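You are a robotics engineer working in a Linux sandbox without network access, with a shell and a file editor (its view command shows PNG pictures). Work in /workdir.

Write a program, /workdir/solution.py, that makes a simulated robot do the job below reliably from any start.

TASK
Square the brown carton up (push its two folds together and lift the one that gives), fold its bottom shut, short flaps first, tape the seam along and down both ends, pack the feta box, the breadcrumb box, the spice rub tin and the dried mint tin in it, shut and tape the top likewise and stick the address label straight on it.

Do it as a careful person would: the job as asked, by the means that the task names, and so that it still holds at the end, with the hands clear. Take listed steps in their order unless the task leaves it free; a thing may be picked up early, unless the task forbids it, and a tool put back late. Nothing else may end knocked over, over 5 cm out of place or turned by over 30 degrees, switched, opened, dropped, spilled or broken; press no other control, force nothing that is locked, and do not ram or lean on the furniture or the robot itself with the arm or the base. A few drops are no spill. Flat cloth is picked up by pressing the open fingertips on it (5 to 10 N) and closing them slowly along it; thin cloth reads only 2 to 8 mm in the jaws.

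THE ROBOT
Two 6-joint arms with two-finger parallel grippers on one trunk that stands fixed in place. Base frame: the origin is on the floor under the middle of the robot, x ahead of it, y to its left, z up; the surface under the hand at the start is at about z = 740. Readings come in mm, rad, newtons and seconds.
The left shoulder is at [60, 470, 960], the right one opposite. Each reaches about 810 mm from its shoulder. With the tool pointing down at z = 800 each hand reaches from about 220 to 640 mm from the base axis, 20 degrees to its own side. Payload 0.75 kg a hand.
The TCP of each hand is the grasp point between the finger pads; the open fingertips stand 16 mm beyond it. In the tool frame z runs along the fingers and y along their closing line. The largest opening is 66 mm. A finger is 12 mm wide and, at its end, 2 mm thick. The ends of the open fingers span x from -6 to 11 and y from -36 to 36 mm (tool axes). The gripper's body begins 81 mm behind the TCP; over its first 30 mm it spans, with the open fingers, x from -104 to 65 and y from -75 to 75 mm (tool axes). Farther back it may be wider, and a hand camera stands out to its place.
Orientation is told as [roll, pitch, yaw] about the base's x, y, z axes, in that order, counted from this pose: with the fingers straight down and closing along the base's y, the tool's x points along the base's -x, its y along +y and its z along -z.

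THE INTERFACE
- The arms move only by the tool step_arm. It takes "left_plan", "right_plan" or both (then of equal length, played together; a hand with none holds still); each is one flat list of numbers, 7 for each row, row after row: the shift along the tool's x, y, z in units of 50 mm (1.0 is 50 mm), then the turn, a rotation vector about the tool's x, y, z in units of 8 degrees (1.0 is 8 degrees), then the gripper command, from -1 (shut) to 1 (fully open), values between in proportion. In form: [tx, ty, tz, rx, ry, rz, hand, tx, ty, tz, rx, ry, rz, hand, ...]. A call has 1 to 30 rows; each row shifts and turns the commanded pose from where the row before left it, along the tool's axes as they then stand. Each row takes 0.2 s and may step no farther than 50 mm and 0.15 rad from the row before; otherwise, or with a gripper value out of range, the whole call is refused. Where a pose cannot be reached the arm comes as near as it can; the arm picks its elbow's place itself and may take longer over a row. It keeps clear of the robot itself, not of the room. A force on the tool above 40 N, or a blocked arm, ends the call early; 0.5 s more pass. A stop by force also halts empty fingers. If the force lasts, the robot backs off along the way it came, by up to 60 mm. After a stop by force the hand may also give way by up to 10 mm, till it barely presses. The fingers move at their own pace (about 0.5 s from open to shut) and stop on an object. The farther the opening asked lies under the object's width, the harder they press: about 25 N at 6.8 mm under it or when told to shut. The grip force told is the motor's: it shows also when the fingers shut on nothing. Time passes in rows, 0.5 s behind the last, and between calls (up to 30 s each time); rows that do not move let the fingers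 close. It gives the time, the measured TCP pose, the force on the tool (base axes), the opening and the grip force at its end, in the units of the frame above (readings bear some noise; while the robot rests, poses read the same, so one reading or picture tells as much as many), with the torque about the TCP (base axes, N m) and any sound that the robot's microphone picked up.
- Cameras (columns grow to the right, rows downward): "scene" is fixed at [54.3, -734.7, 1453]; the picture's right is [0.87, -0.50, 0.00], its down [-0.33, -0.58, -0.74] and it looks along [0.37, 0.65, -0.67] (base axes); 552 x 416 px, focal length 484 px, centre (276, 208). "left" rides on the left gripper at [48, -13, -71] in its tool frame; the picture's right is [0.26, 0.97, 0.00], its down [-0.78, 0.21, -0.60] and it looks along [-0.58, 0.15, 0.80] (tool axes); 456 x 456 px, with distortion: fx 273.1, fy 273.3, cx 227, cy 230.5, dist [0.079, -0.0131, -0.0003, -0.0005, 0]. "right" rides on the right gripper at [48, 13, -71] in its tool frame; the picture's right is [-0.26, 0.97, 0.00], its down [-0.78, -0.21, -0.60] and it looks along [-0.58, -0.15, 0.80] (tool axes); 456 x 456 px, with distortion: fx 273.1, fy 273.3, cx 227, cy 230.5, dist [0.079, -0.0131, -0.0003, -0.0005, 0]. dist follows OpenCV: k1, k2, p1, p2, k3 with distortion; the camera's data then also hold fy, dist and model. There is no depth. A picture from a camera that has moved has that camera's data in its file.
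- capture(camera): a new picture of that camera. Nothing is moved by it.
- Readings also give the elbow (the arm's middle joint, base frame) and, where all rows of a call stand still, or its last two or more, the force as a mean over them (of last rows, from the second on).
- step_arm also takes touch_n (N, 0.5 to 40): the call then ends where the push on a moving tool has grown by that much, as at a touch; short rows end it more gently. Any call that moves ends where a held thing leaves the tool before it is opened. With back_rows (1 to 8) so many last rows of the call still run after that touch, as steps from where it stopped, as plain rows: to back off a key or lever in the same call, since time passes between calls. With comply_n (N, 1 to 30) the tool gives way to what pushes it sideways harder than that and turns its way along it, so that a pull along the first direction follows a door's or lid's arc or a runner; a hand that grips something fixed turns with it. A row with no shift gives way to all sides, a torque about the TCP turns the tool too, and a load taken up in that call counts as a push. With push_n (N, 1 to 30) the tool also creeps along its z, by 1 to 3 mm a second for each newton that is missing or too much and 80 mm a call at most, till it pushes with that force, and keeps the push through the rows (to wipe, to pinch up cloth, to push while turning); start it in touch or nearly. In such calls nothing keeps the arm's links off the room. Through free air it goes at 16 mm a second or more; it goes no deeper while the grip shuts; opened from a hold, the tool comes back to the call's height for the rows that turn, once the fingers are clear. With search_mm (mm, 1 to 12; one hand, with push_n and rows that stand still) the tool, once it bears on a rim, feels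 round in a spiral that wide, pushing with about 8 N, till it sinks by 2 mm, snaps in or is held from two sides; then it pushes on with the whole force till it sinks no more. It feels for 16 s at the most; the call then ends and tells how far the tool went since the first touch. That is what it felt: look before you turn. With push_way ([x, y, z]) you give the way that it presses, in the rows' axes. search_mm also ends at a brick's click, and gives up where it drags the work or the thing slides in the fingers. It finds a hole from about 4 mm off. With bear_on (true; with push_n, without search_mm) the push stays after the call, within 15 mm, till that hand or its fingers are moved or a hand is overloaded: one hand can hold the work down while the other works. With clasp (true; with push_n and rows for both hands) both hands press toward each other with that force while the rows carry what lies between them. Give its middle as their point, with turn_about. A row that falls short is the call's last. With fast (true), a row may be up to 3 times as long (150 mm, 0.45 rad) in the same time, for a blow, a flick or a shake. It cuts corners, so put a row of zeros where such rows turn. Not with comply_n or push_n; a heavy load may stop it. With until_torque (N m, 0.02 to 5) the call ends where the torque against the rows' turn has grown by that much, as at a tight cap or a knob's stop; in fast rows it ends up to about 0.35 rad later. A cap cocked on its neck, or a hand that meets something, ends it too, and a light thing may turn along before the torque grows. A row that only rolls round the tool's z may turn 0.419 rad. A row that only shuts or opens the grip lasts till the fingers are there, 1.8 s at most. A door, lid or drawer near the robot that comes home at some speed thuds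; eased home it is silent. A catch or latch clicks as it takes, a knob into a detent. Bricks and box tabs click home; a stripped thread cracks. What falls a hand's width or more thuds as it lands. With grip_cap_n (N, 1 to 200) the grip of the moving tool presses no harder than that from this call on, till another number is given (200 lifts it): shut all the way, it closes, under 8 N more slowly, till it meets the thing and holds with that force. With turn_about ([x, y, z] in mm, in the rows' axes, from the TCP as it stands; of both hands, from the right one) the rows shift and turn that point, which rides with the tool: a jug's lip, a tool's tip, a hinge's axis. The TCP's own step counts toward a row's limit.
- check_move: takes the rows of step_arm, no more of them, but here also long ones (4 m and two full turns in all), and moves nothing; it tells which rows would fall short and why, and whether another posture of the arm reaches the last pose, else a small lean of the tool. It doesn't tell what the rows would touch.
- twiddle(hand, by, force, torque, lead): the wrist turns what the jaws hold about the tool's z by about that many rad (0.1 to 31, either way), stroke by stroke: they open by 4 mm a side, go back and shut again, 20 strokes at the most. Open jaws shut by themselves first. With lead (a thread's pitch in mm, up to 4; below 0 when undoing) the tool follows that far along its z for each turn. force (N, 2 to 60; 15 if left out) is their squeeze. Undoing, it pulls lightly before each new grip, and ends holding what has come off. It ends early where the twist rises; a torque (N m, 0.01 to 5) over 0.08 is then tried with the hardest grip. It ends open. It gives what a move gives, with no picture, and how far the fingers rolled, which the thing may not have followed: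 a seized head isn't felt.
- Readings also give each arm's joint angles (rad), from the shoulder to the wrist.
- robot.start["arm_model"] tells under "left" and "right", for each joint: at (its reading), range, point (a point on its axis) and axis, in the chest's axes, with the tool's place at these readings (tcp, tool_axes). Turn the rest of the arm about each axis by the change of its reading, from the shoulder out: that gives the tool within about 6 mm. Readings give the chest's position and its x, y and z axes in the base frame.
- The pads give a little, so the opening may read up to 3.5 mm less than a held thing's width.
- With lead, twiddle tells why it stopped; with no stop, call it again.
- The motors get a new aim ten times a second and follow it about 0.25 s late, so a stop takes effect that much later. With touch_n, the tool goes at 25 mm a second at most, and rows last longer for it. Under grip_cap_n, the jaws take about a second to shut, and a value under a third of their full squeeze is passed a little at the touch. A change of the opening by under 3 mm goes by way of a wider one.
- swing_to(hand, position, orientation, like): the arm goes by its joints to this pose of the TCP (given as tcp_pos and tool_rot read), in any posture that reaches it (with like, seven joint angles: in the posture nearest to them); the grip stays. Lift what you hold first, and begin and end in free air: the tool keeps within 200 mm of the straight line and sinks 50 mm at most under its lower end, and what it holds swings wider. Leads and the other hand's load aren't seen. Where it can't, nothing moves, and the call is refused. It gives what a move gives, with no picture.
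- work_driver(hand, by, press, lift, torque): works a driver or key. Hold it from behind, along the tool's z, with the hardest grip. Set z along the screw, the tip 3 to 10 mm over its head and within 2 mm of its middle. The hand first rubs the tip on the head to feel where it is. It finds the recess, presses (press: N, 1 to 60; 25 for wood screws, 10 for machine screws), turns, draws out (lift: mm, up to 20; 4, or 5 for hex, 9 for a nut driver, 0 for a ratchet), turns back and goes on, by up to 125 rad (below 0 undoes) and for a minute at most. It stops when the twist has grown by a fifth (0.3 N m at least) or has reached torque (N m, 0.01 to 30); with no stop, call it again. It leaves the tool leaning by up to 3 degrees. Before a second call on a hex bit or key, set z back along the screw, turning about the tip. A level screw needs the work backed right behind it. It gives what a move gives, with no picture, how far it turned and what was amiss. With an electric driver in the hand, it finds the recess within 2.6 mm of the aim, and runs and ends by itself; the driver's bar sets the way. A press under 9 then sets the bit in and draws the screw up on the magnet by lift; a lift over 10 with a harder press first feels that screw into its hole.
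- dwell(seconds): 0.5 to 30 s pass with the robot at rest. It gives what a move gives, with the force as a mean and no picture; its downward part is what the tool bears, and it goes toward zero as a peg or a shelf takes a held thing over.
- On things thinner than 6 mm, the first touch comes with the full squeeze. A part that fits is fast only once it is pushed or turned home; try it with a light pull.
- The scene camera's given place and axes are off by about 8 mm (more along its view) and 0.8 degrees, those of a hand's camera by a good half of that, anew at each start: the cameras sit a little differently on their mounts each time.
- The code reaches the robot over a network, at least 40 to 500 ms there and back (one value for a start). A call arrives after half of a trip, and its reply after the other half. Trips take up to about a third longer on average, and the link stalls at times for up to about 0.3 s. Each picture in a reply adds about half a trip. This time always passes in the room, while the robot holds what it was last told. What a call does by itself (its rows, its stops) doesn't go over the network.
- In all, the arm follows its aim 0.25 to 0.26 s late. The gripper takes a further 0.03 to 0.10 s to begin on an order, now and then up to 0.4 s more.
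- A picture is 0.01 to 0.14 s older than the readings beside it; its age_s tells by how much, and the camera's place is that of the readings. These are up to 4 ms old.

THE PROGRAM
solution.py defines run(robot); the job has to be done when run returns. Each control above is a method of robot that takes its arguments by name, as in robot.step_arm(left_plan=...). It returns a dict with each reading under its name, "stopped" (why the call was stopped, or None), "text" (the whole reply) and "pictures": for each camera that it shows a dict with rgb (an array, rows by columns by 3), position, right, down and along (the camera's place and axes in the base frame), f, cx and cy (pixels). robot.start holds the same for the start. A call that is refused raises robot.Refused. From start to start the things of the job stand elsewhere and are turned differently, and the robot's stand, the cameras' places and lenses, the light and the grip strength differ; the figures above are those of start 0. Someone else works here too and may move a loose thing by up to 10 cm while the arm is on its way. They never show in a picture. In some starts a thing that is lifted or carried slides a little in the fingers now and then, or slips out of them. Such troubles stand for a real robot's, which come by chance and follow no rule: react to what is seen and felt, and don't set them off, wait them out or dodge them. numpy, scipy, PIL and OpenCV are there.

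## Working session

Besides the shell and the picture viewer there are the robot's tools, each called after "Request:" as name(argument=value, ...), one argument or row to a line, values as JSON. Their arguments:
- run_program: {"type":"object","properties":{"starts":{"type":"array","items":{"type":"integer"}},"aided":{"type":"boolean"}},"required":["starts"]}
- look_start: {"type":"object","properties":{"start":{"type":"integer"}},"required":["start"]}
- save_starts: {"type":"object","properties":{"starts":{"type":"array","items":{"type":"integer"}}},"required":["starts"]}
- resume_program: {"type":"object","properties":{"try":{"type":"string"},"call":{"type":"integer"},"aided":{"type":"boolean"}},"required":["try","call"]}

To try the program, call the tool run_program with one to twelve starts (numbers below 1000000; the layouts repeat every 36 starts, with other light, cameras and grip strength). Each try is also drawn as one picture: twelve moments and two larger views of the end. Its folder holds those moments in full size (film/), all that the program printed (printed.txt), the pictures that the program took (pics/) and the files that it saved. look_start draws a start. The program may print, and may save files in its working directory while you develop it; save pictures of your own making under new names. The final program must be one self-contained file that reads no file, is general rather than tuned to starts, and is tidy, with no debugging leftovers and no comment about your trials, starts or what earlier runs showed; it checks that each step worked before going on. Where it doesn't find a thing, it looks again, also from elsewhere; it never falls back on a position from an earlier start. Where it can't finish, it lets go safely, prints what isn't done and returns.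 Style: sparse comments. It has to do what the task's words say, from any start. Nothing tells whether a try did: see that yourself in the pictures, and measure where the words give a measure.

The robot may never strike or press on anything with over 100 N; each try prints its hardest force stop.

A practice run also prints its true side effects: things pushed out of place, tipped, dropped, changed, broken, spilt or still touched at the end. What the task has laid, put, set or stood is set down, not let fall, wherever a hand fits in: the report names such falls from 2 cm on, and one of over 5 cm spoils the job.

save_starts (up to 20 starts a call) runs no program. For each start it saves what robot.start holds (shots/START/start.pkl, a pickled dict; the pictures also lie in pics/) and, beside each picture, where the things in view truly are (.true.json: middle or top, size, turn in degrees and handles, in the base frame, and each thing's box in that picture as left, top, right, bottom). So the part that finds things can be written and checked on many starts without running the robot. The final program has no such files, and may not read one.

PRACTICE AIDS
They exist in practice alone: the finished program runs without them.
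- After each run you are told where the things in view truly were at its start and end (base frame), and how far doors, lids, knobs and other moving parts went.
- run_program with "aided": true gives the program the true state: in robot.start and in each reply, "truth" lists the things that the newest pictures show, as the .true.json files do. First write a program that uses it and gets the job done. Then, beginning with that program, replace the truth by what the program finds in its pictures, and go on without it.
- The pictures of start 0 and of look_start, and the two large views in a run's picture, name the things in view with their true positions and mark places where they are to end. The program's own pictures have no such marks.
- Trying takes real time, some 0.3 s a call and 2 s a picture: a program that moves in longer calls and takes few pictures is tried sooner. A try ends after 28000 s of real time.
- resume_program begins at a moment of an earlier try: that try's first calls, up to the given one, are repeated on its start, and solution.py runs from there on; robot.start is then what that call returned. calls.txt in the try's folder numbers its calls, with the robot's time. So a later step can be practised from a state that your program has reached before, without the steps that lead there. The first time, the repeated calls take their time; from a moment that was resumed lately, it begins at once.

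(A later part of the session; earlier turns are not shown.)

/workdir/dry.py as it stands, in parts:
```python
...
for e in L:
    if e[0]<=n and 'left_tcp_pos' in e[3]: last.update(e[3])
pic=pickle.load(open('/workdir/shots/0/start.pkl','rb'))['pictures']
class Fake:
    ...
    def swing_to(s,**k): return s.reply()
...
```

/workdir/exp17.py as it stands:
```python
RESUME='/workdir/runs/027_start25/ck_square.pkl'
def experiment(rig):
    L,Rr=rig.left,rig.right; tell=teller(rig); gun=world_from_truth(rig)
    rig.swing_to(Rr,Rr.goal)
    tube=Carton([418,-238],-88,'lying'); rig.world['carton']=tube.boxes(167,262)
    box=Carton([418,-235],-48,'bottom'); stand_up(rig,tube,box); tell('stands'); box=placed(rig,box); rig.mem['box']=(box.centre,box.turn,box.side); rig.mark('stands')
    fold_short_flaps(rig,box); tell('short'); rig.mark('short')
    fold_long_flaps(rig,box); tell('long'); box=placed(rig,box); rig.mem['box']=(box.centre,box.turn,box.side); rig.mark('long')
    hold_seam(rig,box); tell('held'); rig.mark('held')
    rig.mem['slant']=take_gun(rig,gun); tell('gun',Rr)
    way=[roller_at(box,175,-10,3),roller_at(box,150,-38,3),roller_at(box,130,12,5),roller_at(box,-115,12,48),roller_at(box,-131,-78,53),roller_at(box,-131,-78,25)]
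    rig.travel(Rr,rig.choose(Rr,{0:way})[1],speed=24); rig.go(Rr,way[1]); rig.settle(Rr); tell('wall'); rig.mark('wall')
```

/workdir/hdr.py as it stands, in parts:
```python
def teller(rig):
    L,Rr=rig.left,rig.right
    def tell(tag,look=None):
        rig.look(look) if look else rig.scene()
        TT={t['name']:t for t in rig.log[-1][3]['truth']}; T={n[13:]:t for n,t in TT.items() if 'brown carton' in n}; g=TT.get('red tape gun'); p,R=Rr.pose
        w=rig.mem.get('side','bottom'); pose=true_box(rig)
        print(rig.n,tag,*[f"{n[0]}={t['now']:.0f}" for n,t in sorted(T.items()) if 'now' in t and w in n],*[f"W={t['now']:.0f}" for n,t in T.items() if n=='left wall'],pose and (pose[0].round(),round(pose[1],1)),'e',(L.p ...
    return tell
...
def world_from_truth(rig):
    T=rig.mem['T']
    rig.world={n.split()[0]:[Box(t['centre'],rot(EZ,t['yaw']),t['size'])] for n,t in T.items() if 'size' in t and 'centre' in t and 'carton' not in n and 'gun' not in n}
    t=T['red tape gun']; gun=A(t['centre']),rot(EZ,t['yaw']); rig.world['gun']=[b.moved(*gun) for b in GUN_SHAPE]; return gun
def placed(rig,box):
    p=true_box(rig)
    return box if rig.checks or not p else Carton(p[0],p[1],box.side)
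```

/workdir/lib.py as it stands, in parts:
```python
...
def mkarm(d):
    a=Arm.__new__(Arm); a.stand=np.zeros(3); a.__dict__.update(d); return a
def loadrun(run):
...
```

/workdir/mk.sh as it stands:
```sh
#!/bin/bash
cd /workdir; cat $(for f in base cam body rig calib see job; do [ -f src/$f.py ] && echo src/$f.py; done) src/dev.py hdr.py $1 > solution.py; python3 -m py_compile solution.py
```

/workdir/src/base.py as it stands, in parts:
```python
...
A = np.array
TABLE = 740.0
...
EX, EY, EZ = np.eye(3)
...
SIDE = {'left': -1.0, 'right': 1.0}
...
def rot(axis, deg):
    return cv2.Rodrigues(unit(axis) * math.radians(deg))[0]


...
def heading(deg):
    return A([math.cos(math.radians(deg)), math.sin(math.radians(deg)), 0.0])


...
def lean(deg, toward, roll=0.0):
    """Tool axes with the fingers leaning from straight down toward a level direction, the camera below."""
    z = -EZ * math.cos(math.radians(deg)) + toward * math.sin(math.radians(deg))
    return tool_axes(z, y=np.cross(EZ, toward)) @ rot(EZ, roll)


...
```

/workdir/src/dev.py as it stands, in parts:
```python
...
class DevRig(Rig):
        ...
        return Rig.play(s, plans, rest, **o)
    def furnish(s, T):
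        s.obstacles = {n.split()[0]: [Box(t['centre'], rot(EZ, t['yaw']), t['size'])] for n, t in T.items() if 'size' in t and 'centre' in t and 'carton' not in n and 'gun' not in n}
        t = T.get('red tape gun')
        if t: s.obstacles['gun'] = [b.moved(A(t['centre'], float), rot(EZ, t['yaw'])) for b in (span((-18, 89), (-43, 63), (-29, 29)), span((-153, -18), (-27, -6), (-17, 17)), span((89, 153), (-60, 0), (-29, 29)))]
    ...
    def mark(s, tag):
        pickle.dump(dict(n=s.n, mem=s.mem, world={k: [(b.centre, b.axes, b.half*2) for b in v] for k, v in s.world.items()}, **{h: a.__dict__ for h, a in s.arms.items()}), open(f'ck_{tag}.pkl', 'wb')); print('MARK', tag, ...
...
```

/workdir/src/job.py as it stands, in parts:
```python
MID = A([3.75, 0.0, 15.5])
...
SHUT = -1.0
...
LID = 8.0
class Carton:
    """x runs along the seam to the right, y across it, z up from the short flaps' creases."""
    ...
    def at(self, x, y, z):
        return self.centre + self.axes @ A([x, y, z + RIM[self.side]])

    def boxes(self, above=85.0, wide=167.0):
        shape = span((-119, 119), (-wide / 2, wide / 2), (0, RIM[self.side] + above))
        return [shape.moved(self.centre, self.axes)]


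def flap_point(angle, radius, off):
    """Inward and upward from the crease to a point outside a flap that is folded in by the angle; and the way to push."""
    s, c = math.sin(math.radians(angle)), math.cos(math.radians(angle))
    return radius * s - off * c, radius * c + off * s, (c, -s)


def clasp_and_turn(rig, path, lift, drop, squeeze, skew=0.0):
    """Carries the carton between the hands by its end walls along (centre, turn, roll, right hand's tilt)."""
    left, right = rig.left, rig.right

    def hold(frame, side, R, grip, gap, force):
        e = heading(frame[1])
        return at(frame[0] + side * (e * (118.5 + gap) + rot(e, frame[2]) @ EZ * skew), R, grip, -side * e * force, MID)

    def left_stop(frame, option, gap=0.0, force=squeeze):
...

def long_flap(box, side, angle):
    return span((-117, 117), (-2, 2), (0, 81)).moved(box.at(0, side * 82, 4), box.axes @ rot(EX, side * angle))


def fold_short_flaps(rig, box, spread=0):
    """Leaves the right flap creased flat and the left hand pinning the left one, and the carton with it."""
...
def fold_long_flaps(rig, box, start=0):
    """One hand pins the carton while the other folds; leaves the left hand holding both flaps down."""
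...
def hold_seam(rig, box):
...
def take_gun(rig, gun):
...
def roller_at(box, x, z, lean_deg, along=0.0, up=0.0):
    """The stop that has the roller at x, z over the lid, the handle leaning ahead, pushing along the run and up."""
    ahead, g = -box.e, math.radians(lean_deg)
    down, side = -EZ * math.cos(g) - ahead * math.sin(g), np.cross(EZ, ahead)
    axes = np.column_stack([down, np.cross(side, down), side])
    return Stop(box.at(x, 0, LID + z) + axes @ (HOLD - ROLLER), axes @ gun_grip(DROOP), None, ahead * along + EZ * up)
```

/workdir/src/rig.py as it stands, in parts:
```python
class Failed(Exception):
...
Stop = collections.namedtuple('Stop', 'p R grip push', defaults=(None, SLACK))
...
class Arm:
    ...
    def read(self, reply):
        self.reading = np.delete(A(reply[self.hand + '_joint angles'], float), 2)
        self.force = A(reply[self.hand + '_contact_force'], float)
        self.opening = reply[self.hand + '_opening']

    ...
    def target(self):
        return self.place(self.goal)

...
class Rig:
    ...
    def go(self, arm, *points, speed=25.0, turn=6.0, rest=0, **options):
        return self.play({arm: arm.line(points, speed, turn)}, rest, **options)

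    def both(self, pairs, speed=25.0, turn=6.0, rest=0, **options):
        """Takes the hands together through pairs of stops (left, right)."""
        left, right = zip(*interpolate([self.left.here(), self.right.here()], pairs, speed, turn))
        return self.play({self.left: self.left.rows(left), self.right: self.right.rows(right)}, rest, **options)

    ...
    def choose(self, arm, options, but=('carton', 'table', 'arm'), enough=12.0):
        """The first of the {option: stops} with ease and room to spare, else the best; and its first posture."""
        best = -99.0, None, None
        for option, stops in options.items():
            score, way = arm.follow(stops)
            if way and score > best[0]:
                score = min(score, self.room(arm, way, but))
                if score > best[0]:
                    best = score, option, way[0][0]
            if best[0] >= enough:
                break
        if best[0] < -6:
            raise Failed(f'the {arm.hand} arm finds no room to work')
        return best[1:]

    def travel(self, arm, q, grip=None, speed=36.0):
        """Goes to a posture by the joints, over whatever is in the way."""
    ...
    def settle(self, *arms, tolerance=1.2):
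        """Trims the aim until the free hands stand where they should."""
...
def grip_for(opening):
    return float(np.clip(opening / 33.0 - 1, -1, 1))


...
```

Request:
resume_program(
  try="027_start25",
  call=65,
  aided=true,
)

```text
start 25: the program ran to its end; ended at 203 s after 34 calls; force stops 0; side effects: none; picture: runs/037_start25/film.png
truly, at the start (base frame, mm): brown carton middle [460.0, -163.0, 742.0], turned -90.0 degrees; feta box middle [443.0, 239.0, 766.0], turned -92.0 degrees; brown carton inside top [415.0, -163.0, 823.0], turned -90.0 degrees; breadcrumb box middle [347.0, 243.0, 768.0], turned -92.0 degrees; spice rub tin middle [439.0, 129.0, 767.0], turned 178.0 degrees; dried mint tin middle [343.0, 133.0, 769.0], turned 178.0 degrees; address label middle [581.0, 60.0, 815.0], turned -90.0 degrees; goods board middle [393.0, 193.0, 744.0], turned 178.0 degrees; brown carton left bottom flap middle [372.0, -128.0, 748.0], turned to 0.0 degrees (shut 90.0, open 0.0); brown carton front bottom flap middle [368.0, -163.0, 742.0], turned to 0.0 degrees (shut 90.0, open 0.0); brown carton left wall middle [459.0, -128.0, 748.0], turned to 2.0 degrees (shut 90.0, open 0.0); label feeder middle [607.0, 60.0, 777.0], turned -90.0 degrees; brown carton back bottom flap middle [369.0, -323.0, 751.0], turned to 0.0 degrees (shut 90.0, open 0.0); brown carton right bottom flap middle [373.0, -358.0, 745.0], turned to -0.0 degrees (shut 90.0, open 0.0); brown carton back wall middle [460.0, -323.0, 751.0], turned to 178.0 degrees (shut 90.0, open 0.0); brown carton left top flap middle [547.0, -127.0, 748.0], turned to 0.0 degrees (shut 90.0, open 0.0)
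truly, at the end (base frame, mm): brown carton middle [402.0, -254.0, 742.0], turned -45.0 degrees; feta box middle [443.0, 239.0, 766.0], turned -92.0 degrees; breadcrumb box middle [347.0, 243.0, 768.0], turned -92.0 degrees; spice rub tin middle [439.0, 129.0, 767.0], turned 178.0 degrees; dried mint tin middle [343.0, 133.0, 769.0], turned 178.0 degrees; address label middle [581.0, 60.0, 815.0], turned -90.0 degrees; brown carton back bottom flap middle [379.0, -359.0, 894.0], turned to 0.0 degrees (shut 90.0, open 0.0); brown carton back wall middle [443.0, -295.0, 895.0], turned to 111.4 degrees (shut 90.0, open 0.0); brown carton left wall middle [340.0, -192.0, 819.0], turned to 68.6 degrees (shut 90.0, open 0.0); brown carton back top flap middle [508.0, -230.0, 895.0], turned to 0.0 degrees (shut 90.0, open 0.0); brown carton left top flap middle [402.0, -130.0, 819.0], turned to 1.4 degrees (shut 90.0, open 0.0); brown carton left bottom flap middle [278.0, -254.0, 819.0], turned to 0.0 degrees (shut 90.0, open 0.0); brown carton right bottom flap middle [444.0, -418.0, 817.0], turned to -0.0 degrees (shut 90.0, open 0.0); brown carton right wall middle [506.0, -356.0, 818.0], turned to 68.6 degrees (shut 90.0, open 0.0); brown carton front bottom flap middle [338.0, -318.0, 742.0], turned to 1.0 degrees (shut 90.0, open 0.0); brown carton right top flap middle [567.0, -294.0, 817.0], turned to -0.0 degrees (shut 90.0, open 0.0)
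truly, parts that move: brown carton left bottom flap turns from 90 (shut) to 0 (open) degrees: 0 at the start, 0 to 0 on the way, 0 at the end; brown carton front bottom flap turns from 90 (shut) to 0 (open) degrees: 0 at the start, 0 to 1.3 on the way, 1 at the end; brown carton left wall turns from 90 (shut) to 0 (open) degrees: 2 at the start, 2 to 115.5 on the way, 68.6 at the end; brown carton back bottom flap turns from 90 (shut) to 0 (open) degrees: 0 at the start, 0 to 0 on the way, 0 at the end; brown carton right bottom flap turns from 90 (shut) to 0 (open) degrees: -0 at the start, -0 to -0 on the way, -0 at the end; brown carton back wall turns from 90 (shut) to 0 (open) degrees: 178 at the start, 64.5 to 178 on the way, 111.4 at the end; brown carton left top flap turns from 90 (shut) to 0 (open) degrees: 0 at the start, 0 to 1.4 on the way, 1.4 at the end; brown carton right wall turns from 90 (shut) to 0 (open) degrees: 90 at the start, 68.6 to 115.5 on the way, 68.6 at the end
77 stands b=0 l=0 r=-0 W=90 (array([ 369., -288.]), -44.8) e [-1. -1. -6.] [1. 0. 1.]
MARK stands 77
90 short b=0 f=1 l=0 r=-0 W=75 (array([ 383., -301.]), -44.7) e [ -6.   4. -19.] [-0.  0. -2.]
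MARK short 90
99 long b=0 f=1 l=0 r=-0 W=69 (array([ 390., -308.]), -44.8) e [ 2. -1. -8.] [ 0.  0. -1.]
MARK long 99
Traceback (most recent call last):
  File "solution.py", line 947, in experiment
    hold_seam(rig,box); tell('held'); rig.mark('held')
    ~~~~~~~~~^^^^^^^^^
  File "solution.py", line 798, in hold_seam
    pick, q = rig.choose(left, ways)
              ~~~~~~~~~~^^^^^^^^^^^^
  File "solution.py", line 423, in choose
    raise Failed(f'the {arm.hand} arm finds no room to work')
<run_path>.Failed: the left arm finds no room to work
```

View /workdir/runs/037_start25/film.png

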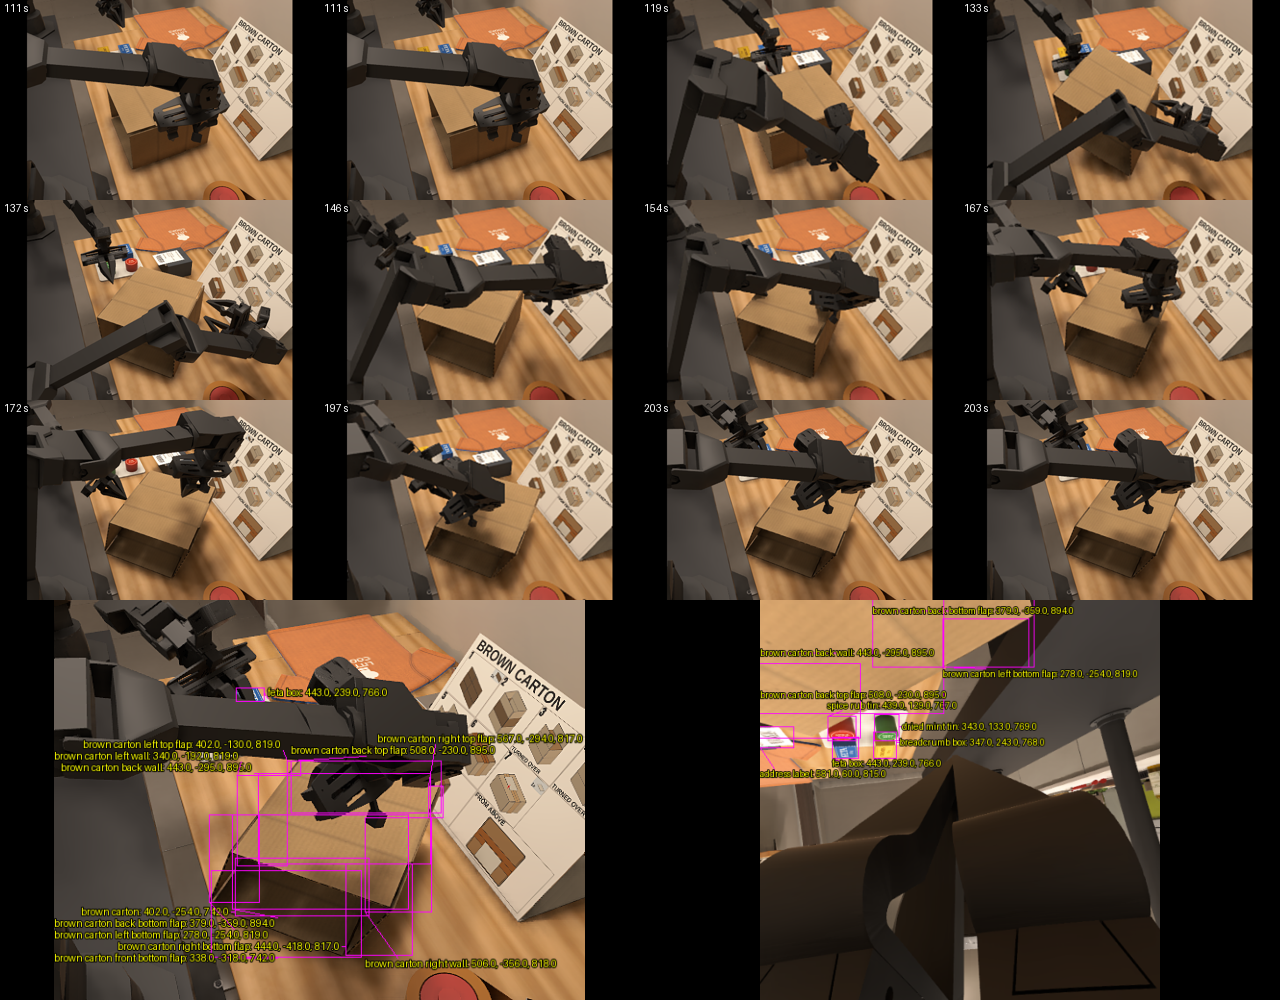

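```bash
cd /workdir && python3 - <<'E'
s=open('src/job.py').read()
a=s.index('def clasp_and_turn'); b=s.index('def long_flap(')
s=s[:a]+'''def clasp_and_turn(rig, path, lift, squeeze, across, skew=0.0):
    """Carries the carton by its end walls along (middle of the hold, turn, roll, left hand's dip, right hand's tilt)."""
    left, right = rig.left, rig.right

    def left_stop(frame, option, gap=0.0, force=squeeze):
        middle, turn, roll, dip, _ = frame
        e = heading(turn)
        R = rot(EZ, option[1]) @ rot(np.cross(EZ, e), dip * option[2]) @ rot(e, roll + option[0]) @ lean(90, e)
        return at(middle - e * (118.5 + gap) - rot(e, roll) @ EZ * skew, R, SHUT, e * force, MID)

    def right_stop(frame, option, gap=0.0, force=squeeze):
        middle, turn, roll, _, tilt = frame
        e = heading(turn)
        return at(middle + e * (118.5 + gap), rot(e, roll + across) @ lean(90 - tilt, -e, option), grip_for(62), -e * force, MID)

    def above(frame, by):
        return (frame[0] + EZ * by, *frame[1:])

    keys = [path[0], above(path[0], lift[0]), *path[1:-1], above(path[-1], lift[1]), above(path[-1], 10)]
    frames = [tuple(x + (y - x) * t for x, y in zip(a, b)) for a, b in zip(keys, keys[1:])
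              for t in np.linspace(0, 1, 2 + int(max(abs(b[1] - a[1]), abs(b[2] - a[2])) / 9))[1:]]
    picks = {}
    lefts = [(r, yaw, k) for yaw in (0, -15, 15) for k in (1, 0.6) for r in (0, 90, 180, -90)]
    for arm, stop, options in ((left, left_stop, lefts), (right, right_stop, (0, 180))):
        ways = {o: [stop(above(path[0], 50), o, 30, 0), stop(path[0], o, 15, 0), *[stop(f, o) for f in frames],
                    stop(path[-1], o, 25, 0)] for o in options}
        picks[arm], q = rig.choose(arm, ways, ('carton', 'arm'))
        rig.travel(arm, q, ways[picks[arm]][0].grip)

    def pair(frame, gap=0.0, force=squeeze):
        return left_stop(frame, picks[left], gap, force), right_stop(frame, picks[right], gap, force)

    rig.both([pair(path[0], 15, 0)], 20)
    rig.settle(left, right, tolerance=2.5)
    rig.both([pair(path[0], 0, 2), pair(path[0])], 5)
    rig.both([pair(f) for f in frames], 15)
    end = above(path[-1], -2)
    rig.both([pair(end), pair(end), pair(end, 0, 0), pair(path[-1], 14, 0)], 4)
    rig.both([pair(above(path[-1], 30), 35, 0)])


def stand_up(rig, tube, goal):
    start, end = tube.centre + EZ * 113.5, goal.at(0, 30, -46.5)
    middle = (start + end) / 2 * [1, 1, 0] + EZ * (TABLE + 205)
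    path = [(start, tube.turn, 0, 24, 10), (middle, (tube.turn + goal.turn) / 2, -50, 0, 15), (end, goal.turn, -90, 10, 26)]
    clasp_and_turn(rig, path, (70, 30), 11, 90, 6)
    rig.world['carton'] = goal.boxes()


def turn_over(rig, box, goal):
    start, end = box.at(0, 0, -70), goal.at(0, 0, -23)
    middle = (start + end) / 2 * [1, 1, 0] + EZ * 950
    path = [(start, box.turn, 0, 20, 26), (middle, -70, 90, 0, 0), (end, goal.turn, 180, 20, -26)]
    clasp_and_turn(rig, path, (70, 90), 16, 0)
    rig.world['carton'] = goal.boxes()


'''+s[b:]
open('src/job.py','w').write(s)
r=open('src/rig.py').read()
r=r.replace("""        if best[0] < -6:
            raise Failed(f'the {arm.hand} arm finds no room to work')
""","""        self.chose = best[:2]
        if best[0] < -6:
            raise Failed(f'the {arm.hand} arm finds no room to work')
""")
open('src/rig.py','w').write(r)
d=open('src/dev.py').read()
d=d.replace("    def furnish(s, T):","""    def choose(s, arm, options, *a, **k):
        try: return Rig.choose(s, arm, options, *a, **k)
        finally:
            if s.checks: print('PICK', sys._getframe(1).f_code.co_name, arm.hand, round(s.chose[0]), s.chose[1], file=sys.stderr)
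    def furnish(s, T):""")
open('src/dev.py','w').write(d)
E
sed -i "s/box=Carton(\[418,-235\],-48,'bottom')/box=Carton([415,-225],-52,'bottom')/" exp17.py; ./mk.sh exp17.py && python3 dry.py
```

```text
dry ok 108 calls 108 sPICK clasp_and_turn left 20 (0, 0, 1)
CHK 67 n=18 clasp_and_turn l:sing=3@8
PICK clasp_and_turn right 5 180
CHK 73 n=2 clasp_and_turn r:lim=9@1
PICK fold_short_flaps left 12 (58, 0, 0)
CHK 75 n=15 fold_short_flaps l:sing=2@10
PICK fold_short_flaps right 21 (44, 156, 30)
CHK 81 n=11 fold_short_flaps r:flaps=9@10
PICK fold_long_flaps right 40 0
PICK fold_long_flaps left 16 (56, -14)
PICK hold_seam left 15 (54, 0)
PICK take_gun right 13 40
CHK 102 n=1 take_gun r:gun=-12@0
CHK 103 n=14 take_gun r:gun=-12@0
PICK experiment right 33 0
```

```bash
cd /workdir && cat >> hdr.py <<'E'
def now(rig,name):
    t=rig.truth.get('brown carton '+name); return t['now'] if t else None
def need(rig,ok,what=''):
    if not rig.checks and not ok: raise Failed('experiment aborted '+what)
def keep(rig,box,tag):
    rig.mem['box']=(box.centre,box.turn,box.side); rig.mark(tag)
E
cat > exp17.py <<'E'
RESUME='/workdir/runs/027_start25/ck_square.pkl'
def experiment(rig):
    L,Rr=rig.left,rig.right; tell=teller(rig); gun=world_from_truth(rig)
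    rig.swing_to(Rr,Rr.goal)
    tube=Carton([418,-238],-88,'lying'); rig.world['carton']=tube.boxes(167,262)
    box=Carton([415,-225],-52,'bottom'); stand_up(rig,tube,box); tell('stands'); box=placed(rig,box); keep(rig,box,'stands')
    need(rig,rig.truth['brown carton']['centre'][2]>860 and now(rig,'left wall')>80)
    fold_short_flaps(rig,box); tell('short'); rig.mark('short'); need(rig,now(rig,'right bottom flap')>78)
    fold_long_flaps(rig,box); tell('long'); box=placed(rig,box); keep(rig,box,'long'); need(rig,now(rig,'front bottom flap')>35 and now(rig,'back bottom flap')>35)
    hold_seam(rig,box); tell('held'); rig.mark('held')
    rig.mem['slant']=take_gun(rig,gun); tell('gun',Rr)
    way=[roller_at(box,175,-10,3),roller_at(box,150,-38,3),roller_at(box,130,12,5),roller_at(box,-115,12,48),roller_at(box,-131,-78,53),roller_at(box,-131,-78,25)]
    rig.travel(Rr,rig.choose(Rr,{0:way})[1],speed=24); rig.go(Rr,way[1]); rig.settle(Rr); tell('wall'); rig.mark('wall')
E
./mk.sh exp17.py && python3 dry.py 2>/dev/null
```

```text
dry ok 108 calls 108 s
```

Request:
resume_program(
  try="027_start25",
  call=65,
  aided=true,
)

```text
start 25: the program ran to its end; ended at 207 s after 34 calls; force stops 0; side effects: none; picture: runs/038_start25/film.png
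truly, at the start (base frame, mm): brown carton middle [460.0, -163.0, 742.0], turned -90.0 degrees; feta box middle [443.0, 239.0, 766.0], turned -92.0 degrees; brown carton inside top [415.0, -163.0, 823.0], turned -90.0 degrees; breadcrumb box middle [347.0, 243.0, 768.0], turned -92.0 degrees; spice rub tin middle [439.0, 129.0, 767.0], turned 178.0 degrees; dried mint tin middle [343.0, 133.0, 769.0], turned 178.0 degrees; address label middle [581.0, 60.0, 815.0], turned -90.0 degrees; goods board middle [393.0, 193.0, 744.0], turned 178.0 degrees; brown carton left bottom flap middle [372.0, -128.0, 748.0], turned to 0.0 degrees (shut 90.0, open 0.0); brown carton front bottom flap middle [368.0, -163.0, 742.0], turned to 0.0 degrees (shut 90.0, open 0.0); brown carton left wall middle [459.0, -128.0, 748.0], turned to 2.0 degrees (shut 90.0, open 0.0); label feeder middle [607.0, 60.0, 777.0], turned -90.0 degrees; brown carton back bottom flap middle [369.0, -323.0, 751.0], turned to 0.0 degrees (shut 90.0, open 0.0); brown carton right bottom flap middle [373.0, -358.0, 745.0], turned to -0.0 degrees (shut 90.0, open 0.0); brown carton back wall middle [460.0, -323.0, 751.0], turned to 178.0 degrees (shut 90.0, open 0.0); brown carton left top flap middle [547.0, -127.0, 748.0], turned to 0.0 degrees (shut 90.0, open 0.0)
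truly, at the end (base frame, mm): brown carton middle [320.0, -327.0, 871.0], turned -38.0 degrees; spice rub tin middle [439.0, 129.0, 767.0], turned 178.0 degrees; dried mint tin middle [343.0, 133.0, 769.0], turned 178.0 degrees; brown carton back bottom flap middle [426.0, -203.0, 963.0], turned to 1.5 degrees (shut 90.0, open 0.0); brown carton front bottom flap middle [340.0, -302.0, 947.0], turned to 52.9 degrees (shut 90.0, open 0.0); brown carton right bottom flap middle [434.0, -311.0, 920.0], turned to 87.3 degrees (shut 90.0, open 0.0); brown carton left bottom flap middle [312.0, -219.0, 919.0], turned to 88.8 degrees (shut 90.0, open 0.0); brown carton back wall middle [426.0, -203.0, 871.0], turned to 92.4 degrees (shut 90.0, open 0.0); brown carton right wall middle [465.0, -337.0, 871.0], turned to 87.6 degrees (shut 90.0, open 0.0); brown carton left wall middle [282.0, -193.0, 871.0], turned to 87.6 degrees (shut 90.0, open 0.0); brown carton right top flap middle [465.0, -337.0, 784.0], turned to -0.0 degrees (shut 90.0, open 0.0); brown carton back top flap middle [427.0, -202.0, 780.0], turned to -0.4 degrees (shut 90.0, open 0.0); brown carton front top flap middle [322.0, -325.0, 780.0], turned to 4.6 degrees (shut 90.0, open 0.0); brown carton left top flap middle [282.0, -193.0, 784.0], turned to 0.0 degrees (shut 90.0, open 0.0); red tape gun middle [442.0, -570.0, 769.0], turned 0.0 degrees; label feeder middle [607.0, 60.0, 777.0], turned -90.0 degrees
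truly, parts that move: brown carton left bottom flap turns from 90 (shut) to 0 (open) degrees: 0 at the start, 0 to 113 on the way, 88.8 at the end; brown carton front bottom flap turns from 90 (shut) to 0 (open) degrees: 0 at the start, 0 to 90.3 on the way, 52.9 at the end; brown carton left wall turns from 90 (shut) to 0 (open) degrees: 2 at the start, 2 to 90 on the way, 87.6 at the end; brown carton back bottom flap turns from 90 (shut) to 0 (open) degrees: 0 at the start, 0 to 1.8 on the way, 1.5 at the end; brown carton right bottom flap turns from 90 (shut) to 0 (open) degrees: -0 at the start, -0 to 144.1 on the way, 87.3 at the end; brown carton back wall turns from 90 (shut) to 0 (open) degrees: 178 at the start, 90 to 178 on the way, 92.4 at the end; brown carton left top flap turns from 90 (shut) to 0 (open) degrees: 0 at the start, 0 to 0 on the way, 0 at the end; brown carton right wall turns from 90 (shut) to 0 (open) degrees: 90 at the start, 87.6 to 90 on the way, 87.6 at the end
76 stands b=0 f=0 l=0 r=-0 W=89 (array([ 412., -228.]), -51.6) e [-2. -1. -8.] [ 0. -0. -0.]
MARK stands 76
90 short b=0 f=0 l=113 r=87 W=90 (array([ 412., -228.]), -51.8) e [ 0.  2. -5.] [-0. -1. -2.]
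MARK short 90
99 long b=2 f=53 l=89 r=87 W=88 (array([ 374., -265.]), -38.2) e [ 2.  0. -9.] [ 0.  0. -1.]
MARK long 99
Traceback (most recent call last):
  File "solution.py", line 929, in run
    try: experiment(rig)
         ~~~~~~~~~~^^^^^
  File "solution.py", line 967, in experiment
    fold_long_flaps(rig,box); tell('long'); box=placed(rig,box); keep(rig,box,'long'); need(rig,now(rig,'front bottom flap')>35 and now(rig,'back bottom flap')>35)
                                                                                       ~~~~^^^^^^^^^^^^^^^^^^^^^^^^^^^^^^^^^^^^^^^^^^^^^^^^^^^^^^^^^^^^^^^^^^^^^^^^
  File "solution.py", line 956, in need
    if not rig.checks and not ok: raise Failed('experiment aborted '+what)
                                  ^^^^^^^^^^^^^^^^^^^^^^^^^^^^^^^^^^^^^^^^
<run_path>.Failed: experiment aborted
```

```bash
cd /workdir && cat > lg.py <<'E'
import sys; from lib import *
log,V,arms=loadrun(sys.argv[1]); lo,hi=int(sys.argv[2]),int(sys.argv[3])
for n,name,kw,o,A_ in log:
    if lo<=n<=hi and 'left_tcp_pos' in o:
        s=f"{n} {name[:4]} {len(kw.get('left_plan',kw.get('right_plan',[])))//7} t={o['time_s']:.0f}"
        for h in SIDE:
            a=mkarm(A_[h]); p,R=a.pose; s+=f" | {(p+R@MID).round()} e{(p-a.target[0]).round()} F{a.force.round()} {a.opening:.0f}"
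        print(s.replace('. ',' ').replace('.]',']'),o.get('heard') or '')
E
python3 lg.py 038 84 99; ls runs/038_start25/film
```

```text
84 step 3 t=157 | [ 383 -153  907] e[-1  2 -6] F[ 4 -7 22] 0 | [ 486 -262  923] e[-0  3  4] F[1 1 8] 0 
85 step 9 t=160 | [ 383 -153  907] e[-1  2 -6] F[ 2 -5 22] 0 | [ 468 -297  951] e[1 1 1] F[-1 -0 -5] 0 
86 step 11 t=163 | [ 384 -152  907] e[ 0  2 -6] F[ 4 -9 20] 0 | [ 470 -300  895] e[-2  4  3] F[5 9 3] 0 
87 dwel 0 t=171 | [ 384 -152  906] e[-0  2 -6] F[ 4 -6 20] 0 | [ 469 -300  896] e[-2  4  4] F[2 7 0] 0 
88 step 8 t=173 | [ 384 -152  908] e[ 0  2 -5] F[ 1 -2 22] 0 | [ 461 -291  936] e[ 1 -1  1] F[-1 -0 -4] 0 
89 step 3 t=175 | [ 384 -152  907] e[ 0  2 -5] F[ 2 -2 21] 0 | [ 472 -307  994] e[-0 -1 -2] F[-10  -3  -4] 0 
91 step 7 t=178 | [ 384 -152  907] e[ 0  3 -6] F[ 0 -2 21] 0 | [ 298 -262 1037] e[ 3 -0  0] F[6 2 2] 0 
92 step 25 t=184 | [ 387 -150  906] e[ 3  5 -6] F[ 6 -5 20] 0 | [ 366 -206  928] e[1 1 1] F[-0 -1 20] 0 
93 step 12 t=187 | [336 -92 967] e[ 2  0 -6] F[ 3 -8 -3] 0 | [ 365 -205  928] e[1 1 1] F[ 1  0 23] 0 
94 step 10 t=190 | [ 468 -114 1024] e[  2   2 -12] F[-11  13  -3] 0 | [ 365 -205  928] e[0 1 1] F[ 1 -1 24] 0 
95 step 22 t=195 | [ 398 -166  902] e[  2   5 -25] F[ 3 -2  4] 0 | [ 361 -211  913] e[ -2  -4 -14] F[2 0 7] 0 
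96 dwel 0 t=201 | [ 396 -166  899] e[  0   5 -28] F[-1  3  3] 0 | [ 361 -211  911] e[ -3  -4 -16] F[ 2 -1  5] 0 
97 step 14 t=204 | [ 414 -157  965] e[  1   2 -10] F[-1  2 -4] 0 | [ 348 -218  975] e[0 1 0] F[ 7  4 -1] 0 
98 step 4 t=206 | [ 402 -143 1006] e[ 2  0 -9] F[  8 -13   1] 0 | [ 404 -290 1014] e[ 0  0 -1] F[-8 -0 -1] 0 
00_111s.png
01_111s.png
02_122s.png
03_134s.png
04_139s.png
05_148s.png
06_171s.png
07_175s.png
08_187s.png
09_201s.png
10_206s.png
11_207s.png
```

View /workdir/runs/038_start25/film.png

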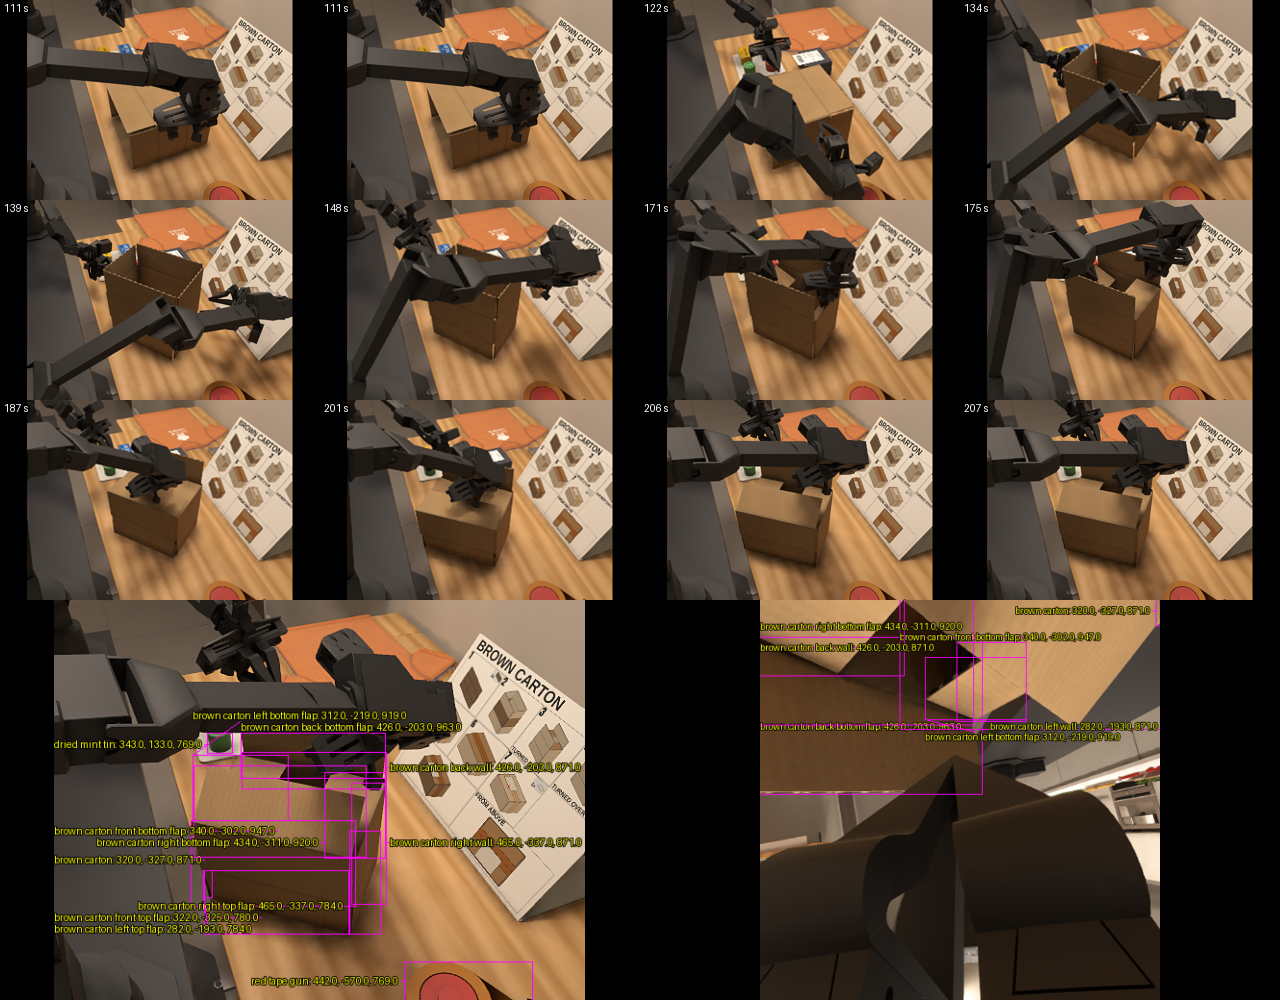

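```bash
cd /workdir && python3 - <<'E'
import cv2,numpy as np
ims=[cv2.imread(f'runs/038_start25/film/{n}.png') for n in ('07_175s','08_187s','09_201s','10_206s')]
print(ims[0].shape)
h,w=ims[0].shape[:2]
c=[cv2.resize(i[int(h*.12):int(h*.85),int(w*.2):int(w*.8)],None,fx=1.9*552/w,fy=1.9*552/w,interpolation=cv2.INTER_CUBIC) for i in ims]
cv2.imwrite('v/a.png',np.vstack([np.hstack(c[:2]),np.hstack(c[2:])]))
E
```

```text
(400, 640, 3)
```

View /workdir/v/a.png

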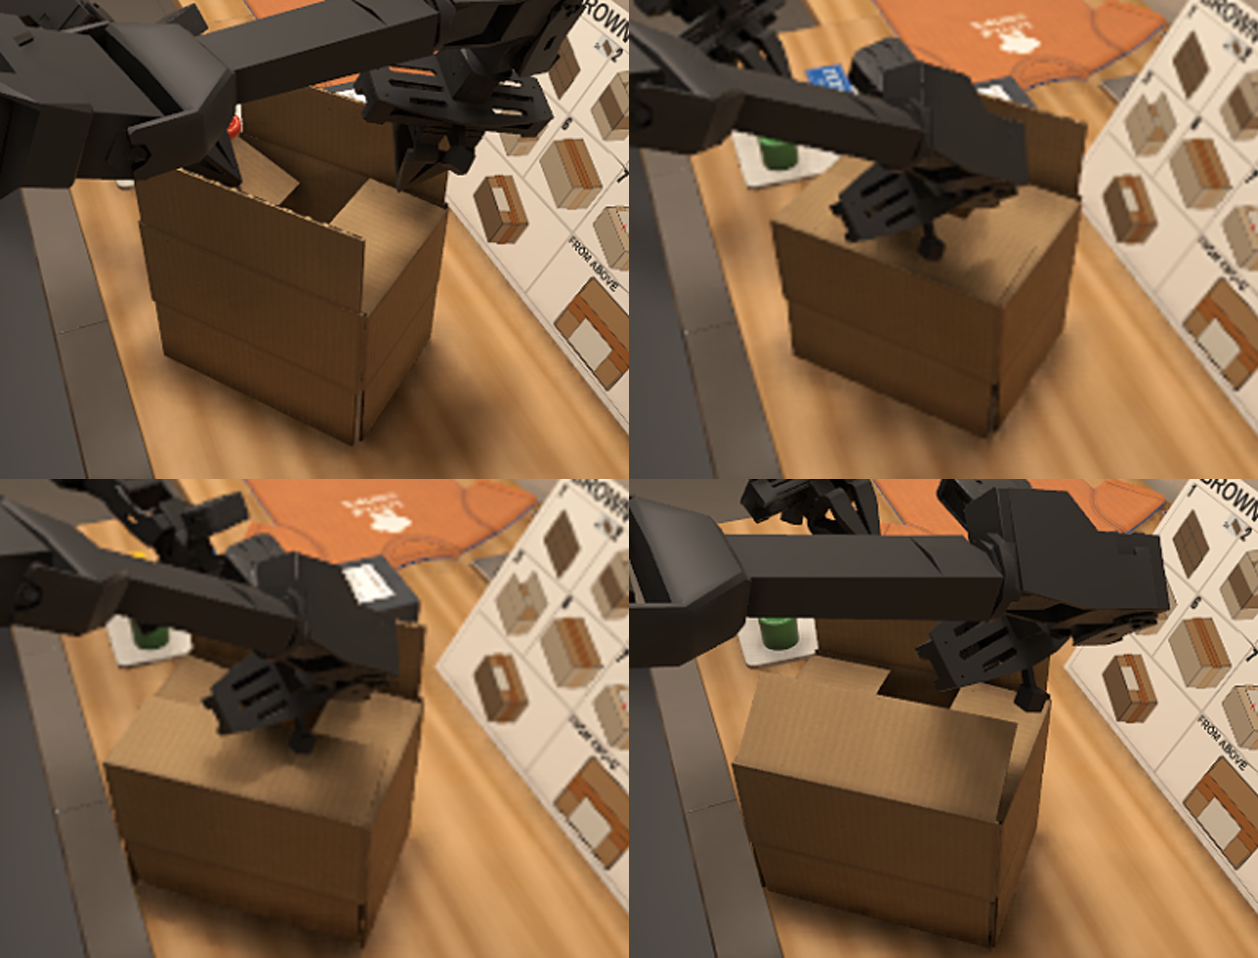

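```bash
cd /workdir && cat > exp18.py <<'E'
RESUME='/workdir/runs/038_start25/ck_short.pkl'
def experiment(rig):
    left,right=L,Rr=rig.left,rig.right; tell=teller(rig); box=Carton(*rig.mem['box']); start=0
    def stop(side, R, x, angle, off=0.0, force=None):
        outside = np.interp(angle, [-60, 0, 90], [10, 5, 3.5]) + off
        inward, up, (a, b) = flap_point(angle, np.interp(angle, [-60, 0, 90], [80, 68, 56]), outside)
        force = np.interp(angle, [start, start + 25, 90], [0, 4, 5]) if force is None else force
        return at(box.at(x, side * (80 - inward), up + 4.3), R, SHUT, (EZ * b - side * box.n * a) * force, A([6, 0, 15.5]))
    def arc(side, R, x):
        ready = stop(side, R, x, start, 28, 0)
        return [ready._replace(p=ready.p + EZ * 45), ready] + [stop(side, R, x, a) for a in range(start, 91, 10)]
    def t2(tag):
        tell(tag); print('   top',[now(rig,s+' top flap') for s in ('front','back')],[now(rig,s+' bottom flap') for s in ('left','right','front','back')],now(rig,'right wall'),rig.truth['brown carton']['tilt'],L.force.round(),Rr.force.round())
    near = lean(48, heading(box.turn + 163))
    rig.travel(right, rig.choose(right, {0: arc(-1, near, -45)})[1], SHUT)
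    rig.go(right, *arc(-1, near, -45), stop(-1, near, -45, 90, force=16), speed=11); t2('front')
    p, R = left.target
    rig.go(left, Stop(p + EZ * 14, R), Stop(p + EZ * 25 - box.e * 30, R), Stop(p + EZ * 60 - box.e * 80, R), speed=12)
    R=lean(56, heading(box.turn-14)); pick, q = rig.choose(left, {0: arc(1, R, -55)})
    rig.world['carton'] = box.boxes(LID) + [long_flap(box,1,0)]
    rig.travel(left, q, SHUT); W=arc(1,R,-55); rig.go(left,W[1]); rig.settle(left); t2('ready'); rig.mark('ready')
    for k in range(2,9):
        rig.go(left,W[k],speed=11); t2(k*10-20)
E
./mk.sh exp18.py && python3 dry.py 2>/dev/null
```

```text
dry ok 111 calls 23 s
```

Request:
resume_program(
  try="038_start25",
  call=90,
  aided=true,
)

```text
start 25: the program ran to its end; ended at 208 s after 24 calls; force stops 0; side effects: kit carton left bottom is still touched; kit carton back bottom is still touched; kit carton front bottom is still touched; picture: runs/039_start25/film.png
truly, at the start (base frame, mm): brown carton middle [460.0, -163.0, 742.0], turned -90.0 degrees; feta box middle [443.0, 239.0, 766.0], turned -92.0 degrees; brown carton inside top [415.0, -163.0, 823.0], turned -90.0 degrees; breadcrumb box middle [347.0, 243.0, 768.0], turned -92.0 degrees; spice rub tin middle [439.0, 129.0, 767.0], turned 178.0 degrees; dried mint tin middle [343.0, 133.0, 769.0], turned 178.0 degrees; address label middle [581.0, 60.0, 815.0], turned -90.0 degrees; goods board middle [393.0, 193.0, 744.0], turned 178.0 degrees; brown carton left bottom flap middle [372.0, -128.0, 748.0], turned to 0.0 degrees (shut 90.0, open 0.0); brown carton front bottom flap middle [368.0, -163.0, 742.0], turned to 0.0 degrees (shut 90.0, open 0.0); brown carton left wall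 middle [459.0, -128.0, 748.0], turned to 2.0 degrees (shut 90.0, open 0.0); label feeder middle [607.0, 60.0, 777.0], turned -90.0 degrees; brown carton back bottom flap middle [369.0, -323.0, 751.0], turned to 0.0 degrees (shut 90.0, open 0.0); brown carton right bottom flap middle [373.0, -358.0, 745.0], turned to -0.0 degrees (shut 90.0, open 0.0); brown carton back wall middle [460.0, -323.0, 751.0], turned to 178.0 degrees (shut 90.0, open 0.0); brown carton left top flap middle [547.0, -127.0, 748.0], turned to 0.0 degrees (shut 90.0, open 0.0)
truly, at the end (base frame, mm): brown carton middle [321.0, -317.0, 869.0], turned -43.0 degrees; brown carton inside top [376.0, -257.0, 915.0], turned -43.0 degrees; spice rub tin middle [439.0, 129.0, 767.0], turned 178.0 degrees; dried mint tin middle [343.0, 133.0, 769.0], turned 178.0 degrees; address label middle [581.0, 60.0, 815.0], turned -90.0 degrees; brown carton left bottom flap middle [322.0, -208.0, 911.0], turned to 98.5 degrees (shut 90.0, open 0.0); brown carton back bottom flap middle [432.0, -207.0, 962.0], turned to 8.6 degrees (shut 90.0, open 0.0); brown carton front bottom flap middle [348.0, -287.0, 921.0], turned to 88.8 degrees (shut 90.0, open 0.0); brown carton back wall middle [437.0, -201.0, 871.0], turned to 92.4 degrees (shut 90.0, open 0.0); brown carton left wall middle [294.0, -179.0, 870.0], turned to 87.6 degrees (shut 90.0, open 0.0); brown carton right bottom flap middle [436.0, -310.0, 918.0], turned to 89.6 degrees (shut 90.0, open 0.0); brown carton left top flap middle [295.0, -178.0, 783.0], turned to 0.0 degrees (shut 90.0, open 0.0); brown carton back top flap middle [439.0, -200.0, 780.0], turned to -1.6 degrees (shut 90.0, open 0.0); brown carton right wall middle [465.0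, -339.0, 870.0], turned to 87.6 degrees (shut 90.0, open 0.0); brown carton front top flap middle [328.0, -309.0, 779.0], turned to 13.3 degrees (shut 90.0, open 0.0); brown carton right top flap middle [465.0, -338.0, 783.0], turned to -0.0 degrees (shut 90.0, open 0.0)
truly, parts that move: brown carton left bottom flap turns from 90 (shut) to 0 (open) degrees: 0 at the start, 0 to 113 on the way, 98.5 at the end; brown carton front bottom flap turns from 90 (shut) to 0 (open) degrees: 0 at the start, 0 to 90.4 on the way, 88.8 at the end; brown carton left wall turns from 90 (shut) to 0 (open) degrees: 2 at the start, 2 to 90 on the way, 87.6 at the end; brown carton back bottom flap turns from 90 (shut) to 0 (open) degrees: 0 at the start, 0 to 11.1 on the way, 8.6 at the end; brown carton right bottom flap turns from 90 (shut) to 0 (open) degrees: -0 at the start, -0 to 144.1 on the way, 89.6 at the end; brown carton back wall turns from 90 (shut) to 0 (open) degrees: 178 at the start, 90 to 178 on the way, 92.4 at the end; brown carton left top flap turns from 90 (shut) to 0 (open) degrees: 0 at the start, 0 to 0 on the way, 0 at the end; brown carton right wall turns from 90 (shut) to 0 (open) degrees: 90 at the start, 87.6 to 90 on the way, 87.6 at the end
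93 front b=0 f=90 l=113 r=90 W=88 (array([ 418., -223.]), -49.5) e [ 3.  5. -6.] [1. 1. 1.]
   top [-3.4, 3.8] [113.0, 90.3, 90.4, 0.0] 87.6 90 [ 4. -5. 21.] [ 0. -1. 20.]
100 ready b=0 f=90 l=90 r=91 W=88 (array([ 418., -223.]), -49.7) e [ 0. -0.  2.] [0. 1. 1.]
   top [-2.7, 3.8] [90.0, 91.0, 90.3, 0.0] 87.6 90 [ 12. -13.   2.] [ 1. -0. 24.]
MARK ready 100
102 0 b=2 f=90 l=90 r=91 W=88 (array([ 415., -225.]), -49.5) e [4. 1. 1.] [1. 2. 1.]
   top [-0.3, 3.8] [90.0, 91.0, 90.3, 2.4] 87.6 90 [-8. 14. -1.] [ 1. -1. 23.]
104 10 b=7 f=90 l=90 r=91 W=88 (array([ 411., -229.]), -49.5) e [5. 1. 2.] [1. 2. 1.]
   top [3.5, 3.8] [90.0, 91.0, 90.3, 7.1] 87.6 90 [-2.  7.  1.] [ 0. -0. 21.]
106 20 b=11 f=90 l=90 r=91 W=88 (array([ 404., -234.]), -49.3) e [ 2. -2.  5.] [0. 1. 0.]
   top [9.2, 3.8] [90.0, 91.0, 90.3, 11.1] 87.6 90 [-6. 15.  1.] [-0. -1. 20.]
108 30 b=8 f=90 l=90 r=90 W=88 (array([ 391., -246.]), -48.1) e [-1. -1. -2.] [-0.  1. -2.]
   top [14.6, 3.8] [90.0, 90.2, 90.3, 8.1] 87.6 89 [5. 0. 7.] [ 1. -0. 19.]
110 40 b=10 f=90 l=91 r=90 W=88 (array([ 390., -248.]), -47.6) e [ 1.  1. -5.] [-1. -0. -5.]
   top [14.4, 3.8] [91.3, 90.4, 90.3, 10.4] 87.7 89 [ 5. -1.  6.] [-0. -1. 17.]
112 50 b=10 f=90 l=94 r=90 W=88 (array([ 386., -251.]), -46.7) e [ 3.  2. -4.] [-2. -2. -8.]
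   top [15.7, 3.8] [93.8, 90.4, 90.4, 10.4] 87.6 89 [5. 2. 7.] [ 1. -2. 13.]
114 60 b=9 f=89 l=98 r=90 W=88 (array([ 378., -260.]), -42.9) e [ -1.   1. -10.] [ -2.  -3. -14.]
   top [15.7, -1.6] [98.4, 89.6, 88.8, 8.6] 87.6 89 [ 5. -1.  6.] [ 0. -1.  7.]
```

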